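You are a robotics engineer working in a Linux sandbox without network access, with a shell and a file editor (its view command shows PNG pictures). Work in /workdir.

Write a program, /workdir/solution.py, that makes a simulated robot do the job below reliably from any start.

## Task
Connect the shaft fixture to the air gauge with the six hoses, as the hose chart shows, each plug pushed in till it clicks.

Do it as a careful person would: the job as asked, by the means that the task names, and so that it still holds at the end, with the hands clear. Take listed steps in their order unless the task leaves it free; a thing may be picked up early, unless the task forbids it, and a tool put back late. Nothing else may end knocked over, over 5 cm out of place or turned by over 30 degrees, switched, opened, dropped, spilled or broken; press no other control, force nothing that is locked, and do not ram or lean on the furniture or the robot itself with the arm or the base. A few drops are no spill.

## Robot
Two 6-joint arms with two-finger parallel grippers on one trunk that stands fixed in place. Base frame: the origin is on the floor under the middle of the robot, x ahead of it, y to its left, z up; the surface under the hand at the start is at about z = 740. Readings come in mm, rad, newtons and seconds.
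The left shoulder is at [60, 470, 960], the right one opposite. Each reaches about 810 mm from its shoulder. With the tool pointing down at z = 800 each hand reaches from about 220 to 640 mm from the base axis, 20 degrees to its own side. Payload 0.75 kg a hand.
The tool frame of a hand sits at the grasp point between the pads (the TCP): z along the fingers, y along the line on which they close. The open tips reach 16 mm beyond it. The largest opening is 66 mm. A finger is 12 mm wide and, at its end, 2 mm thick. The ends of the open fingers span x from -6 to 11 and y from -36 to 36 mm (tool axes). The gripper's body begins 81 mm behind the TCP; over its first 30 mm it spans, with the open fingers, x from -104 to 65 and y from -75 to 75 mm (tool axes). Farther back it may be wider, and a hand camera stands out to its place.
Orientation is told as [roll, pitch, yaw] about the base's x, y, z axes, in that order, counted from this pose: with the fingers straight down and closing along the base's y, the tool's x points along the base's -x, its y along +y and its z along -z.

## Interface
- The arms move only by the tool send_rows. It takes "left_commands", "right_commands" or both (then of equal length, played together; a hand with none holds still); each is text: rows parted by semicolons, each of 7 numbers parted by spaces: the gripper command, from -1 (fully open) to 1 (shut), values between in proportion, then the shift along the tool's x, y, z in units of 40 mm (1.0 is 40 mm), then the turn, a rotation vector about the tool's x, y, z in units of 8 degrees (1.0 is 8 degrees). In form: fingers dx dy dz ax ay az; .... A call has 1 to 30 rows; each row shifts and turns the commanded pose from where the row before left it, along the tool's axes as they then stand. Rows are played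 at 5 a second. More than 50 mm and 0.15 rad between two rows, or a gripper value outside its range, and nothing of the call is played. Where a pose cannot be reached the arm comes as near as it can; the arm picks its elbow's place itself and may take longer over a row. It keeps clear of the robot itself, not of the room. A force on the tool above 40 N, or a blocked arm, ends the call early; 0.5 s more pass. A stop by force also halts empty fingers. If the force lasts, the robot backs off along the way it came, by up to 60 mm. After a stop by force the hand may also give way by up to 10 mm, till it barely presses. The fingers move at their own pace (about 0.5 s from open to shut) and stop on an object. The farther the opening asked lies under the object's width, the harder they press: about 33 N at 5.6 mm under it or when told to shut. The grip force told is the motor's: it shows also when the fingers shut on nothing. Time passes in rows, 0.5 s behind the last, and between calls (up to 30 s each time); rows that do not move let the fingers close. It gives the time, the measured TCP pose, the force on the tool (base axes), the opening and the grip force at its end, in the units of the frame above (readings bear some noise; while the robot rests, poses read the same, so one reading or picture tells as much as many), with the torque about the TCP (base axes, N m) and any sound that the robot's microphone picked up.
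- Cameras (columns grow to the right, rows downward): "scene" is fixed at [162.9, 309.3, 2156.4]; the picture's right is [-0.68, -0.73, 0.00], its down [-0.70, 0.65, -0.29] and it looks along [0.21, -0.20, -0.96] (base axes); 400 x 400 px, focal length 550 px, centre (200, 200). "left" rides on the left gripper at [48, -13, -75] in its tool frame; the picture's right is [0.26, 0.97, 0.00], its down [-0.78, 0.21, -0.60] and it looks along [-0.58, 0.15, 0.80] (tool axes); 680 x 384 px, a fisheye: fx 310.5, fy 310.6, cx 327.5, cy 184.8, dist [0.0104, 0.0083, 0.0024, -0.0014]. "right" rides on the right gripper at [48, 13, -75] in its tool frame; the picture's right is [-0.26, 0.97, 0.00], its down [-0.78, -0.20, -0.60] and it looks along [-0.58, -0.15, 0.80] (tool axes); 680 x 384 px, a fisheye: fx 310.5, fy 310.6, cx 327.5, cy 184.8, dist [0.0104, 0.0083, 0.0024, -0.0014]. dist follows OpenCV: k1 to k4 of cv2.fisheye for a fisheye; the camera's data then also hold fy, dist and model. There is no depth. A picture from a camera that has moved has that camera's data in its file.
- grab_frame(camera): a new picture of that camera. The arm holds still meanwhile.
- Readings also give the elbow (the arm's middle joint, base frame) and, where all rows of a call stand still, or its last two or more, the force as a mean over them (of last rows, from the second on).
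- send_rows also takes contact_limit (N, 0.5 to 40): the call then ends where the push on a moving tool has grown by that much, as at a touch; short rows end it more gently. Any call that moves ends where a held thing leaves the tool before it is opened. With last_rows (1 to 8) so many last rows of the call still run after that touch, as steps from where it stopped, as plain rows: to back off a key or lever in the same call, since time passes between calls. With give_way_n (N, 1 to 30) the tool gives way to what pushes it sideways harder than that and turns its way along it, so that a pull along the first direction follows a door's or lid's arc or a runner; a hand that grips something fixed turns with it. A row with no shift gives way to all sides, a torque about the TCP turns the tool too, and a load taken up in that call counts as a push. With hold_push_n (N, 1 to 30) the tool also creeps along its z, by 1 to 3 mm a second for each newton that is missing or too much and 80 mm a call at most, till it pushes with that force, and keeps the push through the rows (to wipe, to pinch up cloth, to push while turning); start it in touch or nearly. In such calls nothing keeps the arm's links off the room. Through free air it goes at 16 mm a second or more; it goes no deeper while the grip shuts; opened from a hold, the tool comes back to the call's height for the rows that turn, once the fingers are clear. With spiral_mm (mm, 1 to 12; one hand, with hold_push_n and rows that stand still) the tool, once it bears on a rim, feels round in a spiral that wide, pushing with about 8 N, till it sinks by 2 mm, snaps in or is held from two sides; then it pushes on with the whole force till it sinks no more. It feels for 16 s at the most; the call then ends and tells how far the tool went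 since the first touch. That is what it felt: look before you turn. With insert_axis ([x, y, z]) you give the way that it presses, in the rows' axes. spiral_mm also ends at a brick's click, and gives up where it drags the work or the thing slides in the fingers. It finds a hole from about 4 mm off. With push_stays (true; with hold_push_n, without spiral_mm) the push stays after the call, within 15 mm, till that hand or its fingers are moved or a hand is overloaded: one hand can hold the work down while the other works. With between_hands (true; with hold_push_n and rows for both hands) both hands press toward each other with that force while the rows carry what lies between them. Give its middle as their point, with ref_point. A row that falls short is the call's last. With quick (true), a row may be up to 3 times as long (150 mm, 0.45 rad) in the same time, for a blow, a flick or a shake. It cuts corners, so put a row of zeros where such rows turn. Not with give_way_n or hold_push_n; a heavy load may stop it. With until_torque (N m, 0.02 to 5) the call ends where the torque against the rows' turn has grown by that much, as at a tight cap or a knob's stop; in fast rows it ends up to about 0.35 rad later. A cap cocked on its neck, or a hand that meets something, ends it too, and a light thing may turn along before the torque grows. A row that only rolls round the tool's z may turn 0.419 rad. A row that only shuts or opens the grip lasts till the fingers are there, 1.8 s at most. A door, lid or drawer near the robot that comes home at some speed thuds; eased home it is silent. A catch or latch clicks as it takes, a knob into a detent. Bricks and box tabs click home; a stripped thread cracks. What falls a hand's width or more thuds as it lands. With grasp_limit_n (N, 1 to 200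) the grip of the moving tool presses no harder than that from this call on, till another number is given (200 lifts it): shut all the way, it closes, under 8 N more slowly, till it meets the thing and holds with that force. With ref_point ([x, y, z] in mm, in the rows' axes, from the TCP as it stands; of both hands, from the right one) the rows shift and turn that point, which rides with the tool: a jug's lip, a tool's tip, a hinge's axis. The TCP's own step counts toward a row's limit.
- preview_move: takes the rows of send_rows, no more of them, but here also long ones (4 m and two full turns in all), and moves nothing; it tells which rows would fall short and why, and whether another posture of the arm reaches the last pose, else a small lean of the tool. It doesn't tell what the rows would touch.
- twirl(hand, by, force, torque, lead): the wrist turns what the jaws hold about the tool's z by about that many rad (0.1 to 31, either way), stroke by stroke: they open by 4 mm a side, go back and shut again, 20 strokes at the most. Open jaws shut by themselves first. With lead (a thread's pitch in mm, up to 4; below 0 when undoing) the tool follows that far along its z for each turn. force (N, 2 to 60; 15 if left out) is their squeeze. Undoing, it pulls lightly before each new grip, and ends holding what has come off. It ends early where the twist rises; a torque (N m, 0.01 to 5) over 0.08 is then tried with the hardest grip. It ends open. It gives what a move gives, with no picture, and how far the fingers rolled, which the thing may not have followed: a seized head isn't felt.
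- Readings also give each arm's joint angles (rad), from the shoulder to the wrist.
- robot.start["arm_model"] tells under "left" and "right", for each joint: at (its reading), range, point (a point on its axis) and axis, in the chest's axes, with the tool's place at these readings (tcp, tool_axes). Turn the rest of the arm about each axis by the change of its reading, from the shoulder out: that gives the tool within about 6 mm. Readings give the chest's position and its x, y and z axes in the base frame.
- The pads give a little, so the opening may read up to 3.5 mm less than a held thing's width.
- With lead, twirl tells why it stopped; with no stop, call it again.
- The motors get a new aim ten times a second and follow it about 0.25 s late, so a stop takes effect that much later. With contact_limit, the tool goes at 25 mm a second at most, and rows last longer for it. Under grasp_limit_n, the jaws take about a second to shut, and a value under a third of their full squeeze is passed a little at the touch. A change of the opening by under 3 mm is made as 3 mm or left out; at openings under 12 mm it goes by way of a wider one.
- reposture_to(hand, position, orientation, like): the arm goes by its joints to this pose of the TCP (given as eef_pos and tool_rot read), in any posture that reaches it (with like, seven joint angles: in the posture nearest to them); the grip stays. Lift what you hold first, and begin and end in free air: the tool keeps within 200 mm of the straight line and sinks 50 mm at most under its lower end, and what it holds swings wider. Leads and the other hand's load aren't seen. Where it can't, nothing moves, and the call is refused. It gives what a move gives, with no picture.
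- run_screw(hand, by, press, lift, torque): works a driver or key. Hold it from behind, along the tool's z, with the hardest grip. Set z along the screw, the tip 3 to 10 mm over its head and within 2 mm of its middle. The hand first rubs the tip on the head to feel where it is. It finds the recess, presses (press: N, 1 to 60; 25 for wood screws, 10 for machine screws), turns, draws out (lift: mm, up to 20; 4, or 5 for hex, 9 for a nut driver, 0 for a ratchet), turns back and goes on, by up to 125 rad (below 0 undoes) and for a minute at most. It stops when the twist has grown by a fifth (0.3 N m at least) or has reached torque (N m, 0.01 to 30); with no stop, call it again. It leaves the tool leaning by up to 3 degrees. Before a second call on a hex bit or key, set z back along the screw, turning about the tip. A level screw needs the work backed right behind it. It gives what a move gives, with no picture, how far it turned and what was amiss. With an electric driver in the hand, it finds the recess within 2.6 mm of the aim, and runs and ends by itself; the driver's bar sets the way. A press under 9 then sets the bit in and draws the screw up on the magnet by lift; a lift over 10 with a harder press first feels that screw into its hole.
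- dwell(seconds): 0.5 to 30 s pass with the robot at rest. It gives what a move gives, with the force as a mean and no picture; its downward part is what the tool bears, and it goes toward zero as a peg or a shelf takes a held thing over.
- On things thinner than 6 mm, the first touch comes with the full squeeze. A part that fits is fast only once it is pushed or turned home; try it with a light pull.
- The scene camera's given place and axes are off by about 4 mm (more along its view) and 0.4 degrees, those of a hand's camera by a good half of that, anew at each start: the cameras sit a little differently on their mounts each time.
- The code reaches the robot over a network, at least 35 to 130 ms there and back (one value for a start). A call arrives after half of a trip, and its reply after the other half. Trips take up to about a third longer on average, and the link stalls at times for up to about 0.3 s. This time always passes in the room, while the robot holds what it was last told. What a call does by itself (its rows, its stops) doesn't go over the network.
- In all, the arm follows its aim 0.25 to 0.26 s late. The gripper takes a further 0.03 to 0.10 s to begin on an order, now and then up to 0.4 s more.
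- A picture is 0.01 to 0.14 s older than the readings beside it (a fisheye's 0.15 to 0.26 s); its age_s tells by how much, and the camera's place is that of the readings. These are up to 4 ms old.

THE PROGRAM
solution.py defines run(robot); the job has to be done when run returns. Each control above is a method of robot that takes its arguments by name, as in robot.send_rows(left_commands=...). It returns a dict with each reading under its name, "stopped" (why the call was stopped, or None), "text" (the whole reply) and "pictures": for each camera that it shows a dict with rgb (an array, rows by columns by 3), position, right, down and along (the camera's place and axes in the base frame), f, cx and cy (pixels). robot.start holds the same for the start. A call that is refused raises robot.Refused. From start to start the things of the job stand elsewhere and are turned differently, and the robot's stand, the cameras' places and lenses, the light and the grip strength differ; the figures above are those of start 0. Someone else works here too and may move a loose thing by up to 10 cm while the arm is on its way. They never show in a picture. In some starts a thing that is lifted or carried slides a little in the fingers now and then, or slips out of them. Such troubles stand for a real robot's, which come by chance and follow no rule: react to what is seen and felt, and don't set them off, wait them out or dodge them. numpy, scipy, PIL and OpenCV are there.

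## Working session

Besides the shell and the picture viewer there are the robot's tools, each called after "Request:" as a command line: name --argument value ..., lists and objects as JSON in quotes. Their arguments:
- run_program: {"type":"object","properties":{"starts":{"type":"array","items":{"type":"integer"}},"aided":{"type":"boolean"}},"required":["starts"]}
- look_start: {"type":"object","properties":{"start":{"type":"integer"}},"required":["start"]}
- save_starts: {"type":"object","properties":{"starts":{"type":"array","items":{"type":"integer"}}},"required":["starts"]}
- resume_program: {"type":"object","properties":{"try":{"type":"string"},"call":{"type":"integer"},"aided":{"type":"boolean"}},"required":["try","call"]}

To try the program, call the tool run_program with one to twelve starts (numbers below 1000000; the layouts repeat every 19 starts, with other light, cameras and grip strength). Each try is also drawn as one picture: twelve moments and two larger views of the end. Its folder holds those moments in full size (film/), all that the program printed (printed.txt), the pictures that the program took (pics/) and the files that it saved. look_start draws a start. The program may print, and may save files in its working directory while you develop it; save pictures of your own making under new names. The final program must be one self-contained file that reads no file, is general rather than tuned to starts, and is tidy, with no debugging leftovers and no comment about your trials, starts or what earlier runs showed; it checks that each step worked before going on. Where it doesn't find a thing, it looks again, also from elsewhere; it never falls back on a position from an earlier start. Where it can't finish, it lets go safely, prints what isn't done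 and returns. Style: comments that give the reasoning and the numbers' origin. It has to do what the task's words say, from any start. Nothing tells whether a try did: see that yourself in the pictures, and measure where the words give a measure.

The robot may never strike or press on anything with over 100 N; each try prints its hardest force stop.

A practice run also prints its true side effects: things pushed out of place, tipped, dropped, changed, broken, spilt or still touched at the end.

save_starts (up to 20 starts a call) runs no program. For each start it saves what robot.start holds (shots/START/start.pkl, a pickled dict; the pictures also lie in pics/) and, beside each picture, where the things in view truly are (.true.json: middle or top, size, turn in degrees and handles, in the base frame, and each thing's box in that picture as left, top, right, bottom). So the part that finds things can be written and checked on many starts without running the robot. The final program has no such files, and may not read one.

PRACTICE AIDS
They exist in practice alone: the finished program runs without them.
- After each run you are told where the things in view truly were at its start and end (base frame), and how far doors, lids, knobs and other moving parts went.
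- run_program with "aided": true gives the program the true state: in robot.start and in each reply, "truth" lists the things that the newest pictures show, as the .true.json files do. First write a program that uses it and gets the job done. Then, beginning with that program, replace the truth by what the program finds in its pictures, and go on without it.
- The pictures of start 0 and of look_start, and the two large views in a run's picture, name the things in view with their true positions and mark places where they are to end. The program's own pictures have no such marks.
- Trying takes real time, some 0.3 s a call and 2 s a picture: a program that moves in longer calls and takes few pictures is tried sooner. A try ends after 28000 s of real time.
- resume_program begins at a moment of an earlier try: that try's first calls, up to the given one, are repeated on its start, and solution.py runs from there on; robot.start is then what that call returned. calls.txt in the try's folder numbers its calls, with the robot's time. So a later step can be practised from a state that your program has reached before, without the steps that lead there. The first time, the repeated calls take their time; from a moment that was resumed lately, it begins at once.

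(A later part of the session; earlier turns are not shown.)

```bash
cd /workdir; cat src/30_arm.py; cat dev.py; cat solution.py; cat mont.py
```

```text
def axes_of(rpy):
    return Rotation.from_euler("xyz", rpy).as_matrix() @ TOOL_DOWN


class Arm:
    """One arm, moved in true coordinates: the survey's offsets are taken out of each aim."""

    def __init__(self, rig, hand):
        self.rig, self.hand = rig, hand
        self.chain = rig.survey.chains[hand]
        self.aim = self.read_pose()
        self.opening = 66.0
        p, R = self.aim
        camera = Camera(rig.robot.start["pictures"][hand])
        self.mount = R.T @ (camera.p - p), R.T @ camera.R

    def reading(self, name):
        return self.rig.readings[f"{self.hand}_{name}"]

    @property
    def q(self):
        return np.array(self.reading("joint angles"))[JOINTS]

    def read_pose(self):
        return np.array(self.reading("eef_pos"), float), axes_of(self.reading("tool_rot"))

    def pose(self):
        """The tool's true position and axes."""
        p, R = self.read_pose()
        read_p, read_R, _, _ = self.chain.forward(self.q)
        true_p, true_R, _, _ = self.chain.forward(self.q + self.rig.survey.offsets(self.hand))
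        change = true_R @ read_R.T
        return true_p + change @ (p - read_p), change @ R

    def solve(self, p, R):
        """Joint readings at which the tool truly has this pose; None if out of reach."""
        shoulder, wrist = self.chain.points[1], p - 200 * R[:, 2]
        side = 1 if self.hand == "left" else -1
        azimuth = -side * np.arctan2(*(wrist - shoulder)[1::-1])
        q = self.chain.inverse(p, R, [azimuth, 0.4, 1.6, -0.5 * azimuth, 0.9, 1.3 * azimuth])
        return None if q is None else q - self.rig.survey.offsets(self.hand)

    def rows_to(self, p, R, step):
        """Rows that lead the aim in a straight line to a pose given as it would read."""
        start_p, start_R = self.aim
        twist = rotvec(start_R.T @ R)
        count = int(max(1, np.ceil(np.linalg.norm(p - start_p) / step), np.ceil(np.linalg.norm(twist) / 0.12)))
        self.aim = p, R
        return [np.r_[(start_R @ turn(twist * i / count)).T @ (p - start_p), twist] / count for i in range(count)]

    def play(self, rows, rest=0, **options):
        grip = 1 - self.opening / 33
        rows = list(rows) + [np.zeros(6)] * rest
        for first in range(0, len(rows), 30):
            text = ";".join(" ".join(f"{x:.5f}" for x in (grip, *(row[:3] / 40), *(np.degrees(row[3:]) / 8)))
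                            for row in rows[first:first + 30])
            reply = self.rig.robot.send_rows(**{f"{self.hand}_commands": text}, **options)
            self.rig.readings = reply
            if reply["stopped"]:
                self.aim = self.read_pose()
                break
        return reply

    def move(self, *poses, step=30, rest=1, **options):
        rows = []
        for p, R in poses:
            rows += self.rows_to(*self.chain.forward(self.solve(p, R))[:2], step)
        return self.play(rows, rest, **options)

    def shift(self, by, twist=np.zeros(3), step=30, rest=1, **options):
        """Move the aim by a true shift and turn (base axes)."""
        into_read = self.read_pose()[1] @ self.pose()[1].T
        p, R = self.aim
        return self.play(self.rows_to(p + into_read @ by, turn(into_read @ twist) @ R, step), rest, **options)

    def grip(self, opening, rest=3, **options):
        self.opening = opening
        return self.play([], rest, **options)

    def look(self):
        data = self.rig.robot.grab_frame(camera=self.hand)["pictures"][self.hand]
        view = HandView(data, self.hand, self.q, self.mount)
        view.width = self.reading("width")
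        return self.rig.survey.place(view)


class Rig:
    def __init__(self, robot):
        self.robot, self.readings = robot, robot.start
        chest = np.array([0.0, 0.0, 960.0])
        self.survey = Survey({h: Chain(robot.start["arm_model"][h], chest) for h in HANDS})
        self.arms = {h: Arm(self, h) for h in HANDS}
import glob, pickle, json, sys, time
for _f in sorted(glob.glob('/workdir/src/*.py')): exec(compile(open(_f).read(),_f,'exec'))
np.set_printoptions(precision=2,suppress=True,linewidth=200)
def rot_of(rpy): return Rotation.from_euler('xyz',rpy).as_matrix()@TOOL_DOWN
def mounts(s):
    m={}
    for h in HANDS:
        c=Camera(s['pictures'][h]); k=s['arm_model'][h]; R=nearest_rotation(np.array(k['tool_axes']).T); p=np.array(k['tcp'])+[0,0,960]
        R=rot_of(s[h+'_tool_rot']); p=np.array(s[h+'_eef_pos'])
        m[h]=(R.T@(c.p-p),R.T@c.R)
    return m
def oldviews(run):
    D=pickle.load(open(f'/workdir/runs/{run}/log.pkl','rb')); s=D['start']; M=mounts(s)
    ch={h:Chain(s['arm_model'][h],np.array([0,0,960.])) for h in HANDS}
    V=[]
    for p in D['pics']:
        if p['cam']=='scene': continue
        v=HandView(p,p['cam'],np.array(p['read'][p['cam']+'_joint angles'])[JOINTS],M[p['cam']]); v.width=p['read'][p['cam']+'_width']; v.truth=p['truth']; V.append(v)
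    return ch,V,s
class Rec:
    """Wraps the robot, records every call and picture."""
    def __init__(s,robot):
        s.r=robot; s.start=robot.start; s.Refused=robot.Refused; s.calls=[]; s.f=open('out.txt','w',buffering=1)
    def __getattr__(s,n):
        def f(**k):
            r=getattr(s.r,n)(**k); s.calls.append((n,k,{a:b for a,b in r.items() if a!='pictures'})); return r
        return f
    def log(s,*a): print(f'[{len(s.calls)}]',*a,file=s.f)
def status(arm):
    p,R=arm.pose(); r=arm.rig.readings; a=arm.aim[0]-arm.read_pose()[0]
    return f"{arm.hand[0]} t={r['clock']} p={p.round(1)} rpy={np.degrees(Rotation.from_matrix(R@TOOL_DOWN).as_euler('xyz')).round(1)} aim-read={a.round(1)} F={arm.reading('force')} w={arm.reading('width')} g={arm.reading('gripper_force')} {r['stopped'] or ''} "+str({k:v for k,v in r.items() if not k.startswith(('left_','right_','chest','left j','right j')) and k not in('text','truth','pictures','clock','stopped')} or '')
def keep(rig,views,name='views.pkl'):
    pickle.dump({'x':rig.survey.x,'start':{k:v for k,v in rig.robot.start.items() if k!='pictures'},'views':[v.__dict__ for v in views],'calls':rig.robot.calls},open(name,'wb'))
def load(run):
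    D=pickle.load(open(f'/workdir/runs/{run}/views.pkl','rb')); V=[]
    for d in D['views']:
        v=HandView.__new__(HandView); v.__dict__=d; V.append(v)
    S=Survey({h:Chain(D['start']['arm_model'][h],np.array([0,0,960.])) for h in HANDS}); S.x=D['x']; S.known={'fixture','gauge'}
    return S,V,D
def aims(D):
    """Commanded pose after each recorded call."""
    st=D['start']; A={h:(np.array(st[h+'_eef_pos'],float),rot_of(st[h+'_tool_rot'])) for h in HANDS}; out=[]
    for n,k,r in D['calls']:
        for h in HANDS:
            if n=='send_rows' and h+'_commands' in k:
                p,R=A[h]
                for row in k[h+'_commands'].split(';'):
                    x=np.array(row.split(),float); p=p+R@x[1:4]*40; R=R@turn(np.radians(x[4:]*8))
                A[h]=(p,R)
                if r['stopped']: A[h]=(np.array(r[h+'_eef_pos'],float),rot_of(r[h+'_tool_rot']))
        out.append(dict(A))
    return out
import sys; sys.path.insert(0,'/workdir')
from dev import *
D=np.radians
def run(robot):
    robot=Rec(robot); rig=Rig(robot); L,Rr=rig.arms['left'],rig.arms['right']; S=rig.survey; log=robot.log; V=[]
    Rr.move((np.array([280,-380,950.]),tool_axes(D(10))))
    try:
        for p,a in (((330,10,850),(30,-8,0)),((340,25,830),(30,-8,0)),((420,90,810),(30,-20,0)),((430,20,800),(30,10,10)),((350,-20,900),(25,-25,-15)),((400,200,820),(20,-45,0)),((470,60,810),(15,0,0))):
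            L.move((np.array(p,float),tool_axes(*D(a))),rest=2); v=L.look(); V.append(v)
            if not S.known:
                rows=socket_rows(v); log([len(r) for r in rows])
                for r in rows:
                    if len(r)==6 and r.mean(0)[1]>-110: S.adopt('fixture',r,v)
            else: log(S.observe(v),S.x[:12],S.x[24:27])
        log(np.sqrt(np.diag(S.covariance))[:12].round(3))
        c=np.array([402,96,747.]); a=unit([402-379,96-102,0]); yaw=np.arctan2(a[1],a[0]); lean=D(25)
        R=tool_axes(lean,yaw); g=c-a*3+[2,0,0]
        tip=np.array([4,0,16.]); 
        p=g-R@tip; p[2]=740+1+16*np.cos(lean)+9*np.sin(lean)
        L.opening=34
        L.move((p+[0,0,60],R)); log(status(L)); V.append(L.look())
        L.move((p+[0,0,12],R),step=15); log(status(L))
        for i in range(3):
            q,Rq=L.pose(); L.shift(p+[0,0,10]-q,rotvec(R@Rq.T)); log(status(L))
        V.append(L.look())
        L.shift(p-L.pose()[0],step=4); log(status(L))
        L.shift(p-L.pose()[0],step=4); log(status(L)); V.append(L.look())
        L.grip(0,5); log(status(L)); V.append(L.look())
        L.shift(np.array([0,0,40.]),step=15); log(status(L)); V.append(L.look())
        s=S.socket('fixture',0); inw=S.block('fixture')[1]; R2=tool_axes(lean,np.arctan2(inw[1],inw[0]))
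        off=R.T@(g-p)
        p2=s-inw*(28+20)-R2@off
        L.move((p2,R2),step=15); log(status(L))
        for i in range(5):
            q,Rq=L.pose(); L.shift(p2-q,rotvec(R2@Rq.T)); log(status(L),(L.pose()[0]-p2).round(1))
        V.append(L.look())
        p2=p2+inw*15
        for i in range(4):
            q,Rq=L.pose(); L.shift(p2-q,rotvec(R2@Rq.T),step=5); log(status(L),(L.pose()[0]-p2).round(1))
        V.append(L.look())
        for i in range(20):
            e=p2-L.pose()[0]; e-=inw*(e@inw)
            r=L.shift(inw*2.5+0.6*e,rest=2); log(status(L),(L.pose()[0]-p2).round(1),r['left_mean force'])
            if i%3==2: V.append(L.look())
            if 'click' in r['text'] or r['stopped'] or r['left_mean force'][0]<-38: break
        V.append(L.look()); L.aim=L.read_pose()
        L.play([],2); log(status(L))
        L.grip(26,4); log(status(L)); V.append(L.look()); L.aim=L.read_pose()
        L.shift(-R2[:,2]*40,step=15); log(status(L)); V.append(L.look())
        L.opening=66; L.move((np.array([400,90,850.]),tool_axes(D(20)))); V.append(L.look())
    finally: keep(rig,V)
import sys, cv2, numpy as np
def mont(files,out,cols=2,s=1.4,flip=True,crop=None):
    ims=[]
    for f in files:
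        a=cv2.imread(f) if isinstance(f,str) else f
        if flip and a.shape[1]==680: a=a[::-1,::-1]
        if crop: a=a[crop[1]:crop[3],crop[0]:crop[2]]
        a=cv2.resize(a,None,fx=s,fy=s,interpolation=cv2.INTER_CUBIC)
        if isinstance(f,str): cv2.putText(a,f.split('/')[-1][:-4],(3,14),0,0.5,(0,255,0),1)
        ims.append(a)
    H=max(a.shape[0] for a in ims); W=max(a.shape[1] for a in ims)
    ims=[cv2.copyMakeBorder(a,0,H-a.shape[0],0,W-a.shape[1],0) for a in ims]
    while len(ims)%cols: ims.append(np.zeros_like(ims[0]))
    cv2.imwrite(out,np.vstack([np.hstack(ims[i:i+cols]) for i in range(0,len(ims),cols)]))
if __name__=='__main__':
    mont(sys.argv[4:],sys.argv[1],int(sys.argv[2]),float(sys.argv[3]))
```

```bash
cd /workdir; cat runs/005_start0/out.txt | cut -c1-260; ls runs/005_start0 runs/005_start0/pics; cat runs/005_start0/calls.txt | head -70 | cut -c1-150; cat shots/0/pics/*scene*.true.json | head -100 | tr -d ' \n' | cut -c1-3000
```

```text
[3] [5]
[5] [6]
[7] 5 [-0.   -0.   -0.   -0.01 -0.02 -0.   -0.99 -0.4  -0.46  0.    0.    0.  ] [544.05  29.24  -0.01]
[9] 4 [-0.   -0.    0.   -0.01 -0.02  0.   -0.05 -0.52 -1.64 -0.   -0.    0.  ] [542.39  30.87  -0.01]
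[11] 2 [-0.    0.    0.   -0.02 -0.03  0.01 -0.08  0.02 -3.53 -0.   -0.   -0.  ] [542.34  31.36  -0.  ]
[13] 6 [ 0.    0.   -0.   -0.02 -0.03  0.01  0.08  0.49 -3.68 -0.   -0.   -0.  ] [542.41  31.62   0.  ]
[15] 4 [ 0.    0.    0.   -0.02 -0.03  0.01  0.57  0.89 -3.3  -0.01 -0.   -0.  ] [542.33  32.04   0.  ]
[15] [0.03 0.   0.   0.   0.   0.01 1.03 1.5  1.29 0.   0.   0.01]
[16] l t=19.3 p=[400.   99.9 812.5] rpy=[  0.7 -24.  -14.8] aim-read=[-1.8 -2.3  6.7] F=[3.8, -6.1, -2.7] w=33.9 g=0.1  
[18] l t=20.9 p=[401.6  97.1 775.9] rpy=[ -0.4 -25.3 -14.3] aim-read=[-3.5  0.5 -4.5] F=[-0.2, 0.8, 2.4] w=33.9 g=0.1  
[19] l t=21.9 p=[398.5  97.3 770.2] rpy=[ -0.1 -25.1 -14.2] aim-read=[-4.1  0.8 -5.5] F=[0.6, -0.6, 2.4] w=33.9 g=0.0  
[20] l t=22.9 p=[397.5  97.5 769. ] rpy=[ -0.  -25.1 -14.6] aim-read=[-3.5  0.9 -5.2] F=[0.7, -0.3, 1.4] w=33.9 g=0.1  
[21] l t=23.9 p=[397.4  97.9 768.1] rpy=[  0.  -24.9 -14.8] aim-read=[-2.8  0.5 -4.1] F=[-0.3, 0.9, 0.2] w=33.9 g=0.1  
[23] l t=25.3 p=[396.7  98.4 760.1] rpy=[  0.4 -24.7 -15.3] aim-read=[-1.7 -0.1 -4.9] F=[-1.2, 1.2, 3.1] w=33.9 g=0.0  
[24] l t=26.2 p=[396.6  98.4 759.6] rpy=[  0.4 -24.7 -15.3] aim-read=[-0.2 -0.9 -5.2] F=[-4.9, 6.3, 5.4] w=33.9 g=0.0  
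[26] l t=28.1 p=[396.9  97.4 759.3] rpy=[  0.5 -24.7 -15.3] aim-read=[-0.5  0.2 -4.9] F=[-4.5, 6.0, 4.8] w=14.6 g=32.7  
[28] l t=29.5 p=[395.1 101.3 784.7] rpy=[  1.6 -23.6 -15.6] aim-read=[ 2.5 -4.6  9.7] F=[0.1, -0.9, -3.1] w=14.6 g=33.1  
[30] l t=31.8 p=[488.4 116.4 798.8] rpy=[ -0.  -24.6  -0.1] aim-read=[ 2.7  0.6 -1.5] F=[-5.9, 5.5, 1.3] w=14.6 g=32.9  
[31] l t=32.7 p=[490.6 116.8 797. ] rpy=[  0.1 -25.2   0.2] aim-read=[ 3.   0.8 -1.2] F=[-4.9, 3.8, 1.8] w=14.6 g=32.9   [-0.4 -0.2 -0.3]
[32] l t=33.7 p=[490.9 116.2 797.3] rpy=[ -0.2 -25.1   0.2] aim-read=[ 3.2  1.5 -1.1] F=[-6.0, 5.5, 0.9] w=14.6 g=33.4   [-0.1 -0.7 -0. ]
[33] l t=34.7 p=[490.6 116.5 797.5] rpy=[  0.1 -24.8   0. ] aim-read=[ 3.7  2.  -1.4] F=[-6.1, 5.1, 0.8] w=14.6 g=33.3   [-0.5 -0.5  0.2]
[34] l t=35.8 p=[491.3 117.1 797.5] rpy=[  0.1 -24.8   0.2] aim-read=[ 3.5  1.9 -1.6] F=[-4.5, 2.8, 2.4] w=14.6 g=33.7   [0.2 0.1 0.2]
[35] l t=36.8 p=[492.5 114.7 797.8] rpy=[ -0.6 -25.3   0.1] aim-read=[ 1.9  4.2 -2.1] F=[1.6, -2.3, 0.9] w=14.6 g=32.9   [ 1.4 -2.3  0.5]
[37] l t=38.2 p=[504.8 120.1 796.4] rpy=[  0.  -24.9   0.3] aim-read=[ 3.5  1.5 -1.5] F=[-6.5, 5.7, 1.5] w=14.6 g=33.5   [-1.3  3.1 -0.9]
[38] l t=39.2 p=[505.5 119.2 795.9] rpy=[  0.3 -24.8   0.1] aim-read=[ 4.1 -0.7 -0.2] F=[-8.2, 6.1, 1.9] w=14.6 g=33.0   [-0.6  2.2 -1.4]
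[39] l t=40.3 p=[506.9 116.3 796.7] rpy=[  0.4 -24.9  -0.2] aim-read=[ 3.3 -0.   0.3] F=[-5.2, 4.3, 1.1] w=14.6 g=32.8   [ 0.8 -0.7 -0.6]
[40] l t=41.3 p=[507.  115.9 796.7] rpy=[  0.3 -25.   -0.2] aim-read=[2.4 1.1 1. ] F=[0.9, -1.0, -0.4] w=14.6 g=32.9   [ 0.9 -1.1 -0.6]
[42] l t=42.5 p=[507.1 115.9 796.7] rpy=[  0.3 -24.9  -0.2] aim-read=[4.8 1.7 1.4] F=[-6.5, 5.7, 0.8] w=14.6 g=32.8   [ 1.  -1.1 -0.6] [-5.61, 4.79, 0.59]
[43] l t=43.7 p=[507.3 116.2 796.7] rpy=[  0.3 -24.9  -0.2] aim-read=[7.1 2.1 1.7] F=[-6.2, 5.3, 0.3] w=14.6 g=32.2   [ 1.2 -0.8 -0.6] [-6.2, 4.7, 0.58]
[44] l t=44.9 p=[508.6 116.  796.9] rpy=[  0.2 -24.8  -0.2] aim-read=[8.3 2.9 1.8] F=[-10.4, 8.4, 1.5] w=14.6 g=32.8   [ 2.6 -1.  -0.4] [-10.08, 7.39, 1.82]
[46] l t=46.1 p=[509.4 116.1 796.6] rpy=[  0.3 -24.7  -0.3] aim-read=[10.1  3.4  2.3] F=[-12.4, 8.9, 2.9] w=14.6 g=32.9   [ 3.3 -0.9 -0.7] [-11.47, 8.49, 2.44]
[47] l t=47.3 p=[510.1 115.7 796.6] rpy=[  0.5 -24.4  -0.5] aim-read=[11.9  4.4  2.6] F=[-13.7, 8.3, 2.9] w=14.6 g=33.5   [ 4.1 -1.3 -0.6] [-13.41, 9.22, 2.65]
[48] l t=48.4 p=[511.9 115.9 796.2] rpy=[  0.5 -24.4  -0.6] aim-read=[12.7  5.1  3.5] F=[-13.0, 7.2, 2.9] w=14.6 g=33.0   [ 5.8 -1.1 -1.1] [-13.1, 7.99, 2.4]
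[50] l t=49.7 p=[513.  115.7 796.5] rpy=[  0.6 -24.3  -0.6] aim-read=[14.1  6.   3.8] F=[-15.2, 9.6, 3.4] w=14.6 g=33.6   [ 6.9 -1.3 -0.8] [-14.87, 9.25, 2.81]
[51] l t=50.8 p=[513.5 115.7 795.7] rpy=[  0.6 -24.1  -0.7] aim-read=[16.1  6.8  5.1] F=[-15.8, 10.1, 3.4] w=14.6 g=33.3   [ 7.4 -1.3 -1.6] [-16.18, 9.79, 3.18]
[52] l t=52.0 p=[513.9 115.6 795.5] rpy=[  0.8 -23.8  -0.8] aim-read=[18.4  7.7  6.1] F=[-17.7, 10.3, 2.5] w=14.6 g=32.8   [ 7.8 -1.4 -1.8] [-17.87, 10.55, 2.94]
[54] l t=53.2 p=[514.  115.5 795.5] rpy=[  0.8 -23.5  -1. ] aim-read=[20.8  8.7  7.1] F=[-19.0, 11.2, 2.5] w=14.6 g=32.8   [ 8.  -1.5 -1.8] [-18.83, 10.92, 2.81]
[55] l t=54.4 p=[514.  115.1 795.4] rpy=[  1.  -23.4  -1.1] aim-read=[23.3 10.   8.2] F=[-20.3, 12.5, 4.1] w=14.6 g=32.8   [ 8.  -1.8 -1.9] [-21.16, 11.88, 3.76]
[56] l t=55.6 p=[514.4 115.  795.3] rpy=[  1.  -23.   -1.2] aim-read=[25.5 11.3  9.4] F=[-20.1, 9.5, 5.4] w=14.6 g=32.8   [ 8.3 -2.  -2. ] [-21.38, 11.48, 4.64]
[58] l t=56.8 p=[514.4 115.  795.2] rpy=[  1.  -22.9  -1.4] aim-read=[28.  12.5 10.6] F=[-20.1, 9.2, 4.3] w=14.6 g=33.0   [ 8.4 -1.9 -2.1] [-20.38, 9.62, 4.14]
[59] l t=58.0 p=[514.8 114.9 795.3] rpy=[  0.8 -22.5  -1.3] aim-read=[30.3 13.9 11.7] F=[-25.0, 13.3, 3.8] w=14.6 g=33.5   [ 8.7 -2.1 -2. ] [-25.04, 12.83, 3.66]
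[60] l t=59.2 p=[515.2 114.8 795.2] rpy=[  1.  -22.3  -1.5] aim-read=[32.4 15.2 13. ] F=[-28.5, 14.6, 3.8] w=14.6 g=32.0   [ 9.1 -2.2 -2.1] [-27.02, 13.58, 4.08]
[62] l t=60.4 p=[516.4 115.1 795.1] rpy=[  0.9 -22.2  -1.7] aim-read=[33.7 16.3 14.3] F=[-27.7, 13.8, 3.4] w=14.6 g=32.9   [10.4 -1.9 -2.2] [-27.57, 13.85, 3.75]
[63] l t=61.6 p=[518.1 115.2 795.2] rpy=[  1.  -22.1  -1.8] aim-read=[34.6 17.4 15.5] F=[-26.9, 12.4, 1.9] w=14.3 g=32.7   [12.  -1.8 -2.1] [-27.22, 13.15, 2.18]
[64] l t=62.8 p=[519.1 115.4 795.3] rpy=[  1.1 -21.9  -2. ] aim-read=[36.1 18.3 16.6] F=[-28.6, 14.1, 2.2] w=14.3 g=33.0   [13.  -1.5 -2. ] [-28.32, 13.67, 1.86]
[66] l t=64.0 p=[522.7 115.8 796.3] rpy=[  1.1 -22.   -2.1] aim-read=[35.1 18.9 16.7] F=[-26.3, 12.5, 0.3] w=12.6 g=33.3   [16.7 -1.2 -1. ] [-26.07, 11.98, 0.66]
[67] l t=65.2 p=[525.2 115.5 796.3] rpy=[  1.1 -22.   -2.1] aim-read=[35.2 20.  17.3] F=[-25.2, 11.9, 0.1] w=12.6 g=33.3  {'heard': 'snap'} [19.1 -1.4 -1. ] [-26.6, 12.26, 0.64]
[69] l t=66.2 p=[525.3 115.5 796.3] rpy=[  1.1 -22.   -2.1] aim-read=[-0.1  0.   0. ] F=[-25.8, 11.3, 0.0] w=12.6 g=32.7  
[70] l t=67.8 p=[533.7 116.4 801.2] rpy=[  0.1 -23.1  -1.5] aim-read=[-8.6 -0.8 -4.7] F=[-16.6, 4.7, 0.1] w=25.8 g=0.4  
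[72] l t=69.2 p=[533.7 128.  834.4] rpy=[  0.6 -24.2  -0.9] aim-read=[-15.8 -12.2   3.6] F=[6.0, -7.9, -4.4] w=25.8 g=0.1  
runs/005_start0:
calls.txt
film
film.png
out.txt
pics
printed.txt
solution.py
views.pkl

runs/005_start0/pics:
000_left.json
000_left.png
000_right.json
000_right.png
000_scene.json
000_scene.png
003_left.json
003_left.png
006_left.json
006_left.png
008_left.json
008_left.png
010_left.json
010_left.png
013_left.json
013_left.png
015_left.json
015_left.png
018_left.json
018_left.png
020_left.json
020_left.png
026_left.json
026_left.png
029_left.json
029_left.png
032_left.json
032_left.png
034_left.json
034_left.png
042_left.json
042_left.png
048_left.json
048_left.png
053_left.json
053_left.png
057_left.json
057_left.png
062_left.json
062_left.png
066_left.json
066_left.png
071_left.json
071_left.png
076_left.json
076_left.png
079_left.json
079_left.png
082_left.json
082_left.png
085_left.json
085_left.png
087_left.json
087_left.png
1 2.6 s send_rows
2 4.9 s send_rows
3 5.0 s grab_frame
4 6.3 s send_rows
5 6.3 s grab_frame
6 8.2 s send_rows
7 8.2 s grab_frame
8 10.2 s send_rows
9 10.3 s grab_frame
10 12.7 s send_rows
11 12.8 s grab_frame
12 15.4 s send_rows
13 15.4 s grab_frame
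14 17.8 s send_rows
15 17.9 s grab_frame
16 19.3 s send_rows
17 19.4 s grab_frame
18 20.9 s send_rows
19 21.9 s send_rows
20 22.9 s send_rows
21 23.9 s send_rows
22 23.9 s grab_frame
23 25.3 s send_rows
24 26.2 s send_rows
25 26.3 s grab_frame
26 28.1 s send_rows
27 28.1 s grab_frame
28 29.5 s send_rows
29 29.6 s grab_frame
30 31.8 s send_rows
31 32.7 s send_rows
32 33.7 s send_rows
33 34.7 s send_rows
34 35.8 s send_rows
35 36.8 s send_rows
36 36.8 s grab_frame
37 38.2 s send_rows
38 39.2 s send_rows
39 40.3 s send_rows
40 41.3 s send_rows
41 41.4 s grab_frame
42 42.5 s send_rows
43 43.7 s send_rows
44 44.9 s send_rows
45 44.9 s grab_frame
46 46.1 s send_rows
47 47.3 s send_rows
48 48.4 s send_rows
49 48.5 s grab_frame
50 49.7 s send_rows
51 50.8 s send_rows
52 52.0 s send_rows
53 52.1 s grab_frame
54 53.2 s send_rows
55 54.4 s send_rows
56 55.6 s send_rows
57 55.6 s grab_frame
58 56.8 s send_rows
59 58.0 s send_rows
60 59.2 s send_rows
61 59.2 s grab_frame
62 60.4 s send_rows
63 61.6 s send_rows
64 62.8 s send_rows
65 62.8 s grab_frame
66 64.0 s send_rows
67 65.2 s send_rows
68 65.2 s grab_frame
69 66.2 s send_rows
70 67.8 s send_rows
{"time_s":0.0,"things":[{"name":"redairhose","centre":[270.0,98.0,743.0],"corners":[[367.0,47.0,747.0],[379.0,102.0,747.0],[196.0,143.0,742.0],[185.0,98.0,742.0]],"top_z":747.0,"box":[226,247,258,312]},{"name":"redhoseplug","centre":[402.0,96.0,747.0],"size":[14.0,16.0,50.0],"yaw":176.0,"tilt":90,"foot_top_z":[740.0,754.0]},{"name":"redhoseplug","centre":[389.0,42.0,747.0],"size":[14.0,16.0,50.0],"yaw":162.0,"tilt":90,"foot_top_z":[740.0,754.0]},{"name":"blueairhose","centre":[292.0,-97.0,747.0],"corners":[[371.0,-166.0,747.0],[404.0,-118.0,748.0],[228.0,-35.0,746.0],[210.0,-79.0,749.0]],"top_z":749.0,"box":[256,184,301,256]},{"name":"bluehoseplug","centre":[425.0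,-127.0,747.0],"size":[14.0,16.0,50.0],"yaw":-23.0,"tilt":88,"foot_top_z":[740.0,755.0],"box":[249,170,258,188]},{"name":"bluehoseplug","centre":[393.0,-174.0,747.0],"size":[14.0,16.0,50.0],"yaw":98.0,"tilt":90,"foot_top_z":[740.0,754.0],"box":[269,168,279,185]},{"name":"yellowairhose","centre":[427.0,235.0,743.0],"corners":[[343.0,206.0,742.0],[536.0,222.0,747.0],[528.0,277.0,747.0],[335.0,240.0,742.0]],"top_z":747.0,"box":[116,235,185,297]},{"name":"yellowhoseplug","centre":[551.0,281.0,747.0],"size":[14.0,16.0,50.0],"yaw":-171.0,"tilt":90,"foot_top_z":[740.0,754.0],"box":[101,239,117,253]},{"name":"yellowhoseplug","centre":[559.0,225.0,747.0],"size":[14.0,16.0,50.0],"yaw":-172.0,"tilt":90,"foot_top_z":[740.0,754.0],"box":[116,223,131,237]},{"name":"greenairhose","centre":[428.0,-361.0,743.0],"corners":[[512.0,-432.0,747.0],[536.0,-381.0,747.0],[354.0,-305.0,742.0],[339.0,-345.0,742.0]],"top_z":747.0,"box":[295,90,333,158]},{"name":"greenhoseplug","centre":[557.0,-391.0,747.0],"size":[14.0,16.0,50.0],"yaw":159.0,"tilt":90,"foot_top_z":[740.0,754.0],"box":[283,80,289,89]},{"name":"greenhoseplug","centre":[533.0,-442.0,747.0],"size":[14.0,16.0,50.0],"yaw":145.0,"tilt":90,"foot_top_z":[740.0,754.0],"box":[301,75,310,91]},{"name":"blackairhose","centre":[338.0,-85.0,744.0],"corners":[[268.0,-141.0,747.0],[448.0,-71.0,747.0],[424.0,-17.0,747.0],[247.0,-104.0,743.0]],"top_z":748.0,"box":[225,186,300,233]},{"name":"blackhoseplug","centre":[446.0,-9.0,747.0],"size":[14.0,16.0,50.0],"yaw":123.0,"tilt":90,"foot_top_z":[740.0,754.0],"box":[208,197,226,207]},{"name":"blackhoseplug","centre":[469.0,-61.0,747.0],"size":[14.0,16.0,50.0],"yaw":134.0,"tilt":90,"foot_top_z":[740.0,754.0],"box":[216,179,234,188]},{"name":"whiteairhose","centre":[331.0,-269.0,743.0],"corners":[[244.0,-292.0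,742.0],[437.0,-297.0,747.0],[438.0,-241.0,747.0],[240.0,-249.0,742.0]],"top_z":747.0,"box":[280,137,344,198]}]}
```

View /workdir/start0/pics/000_scene.png

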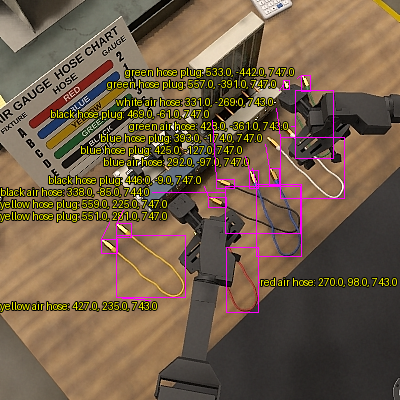

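```bash
cd /workdir; P=runs/005_start0/pics; python mont.py v/a.png 2 1.3 $P/003_left.png $P/020_left.png $P/026_left.png $P/032_left.png $P/034_left.png $P/042_left.png $P/082_left.png $P/087_left.png
```

```text
(no output)
```

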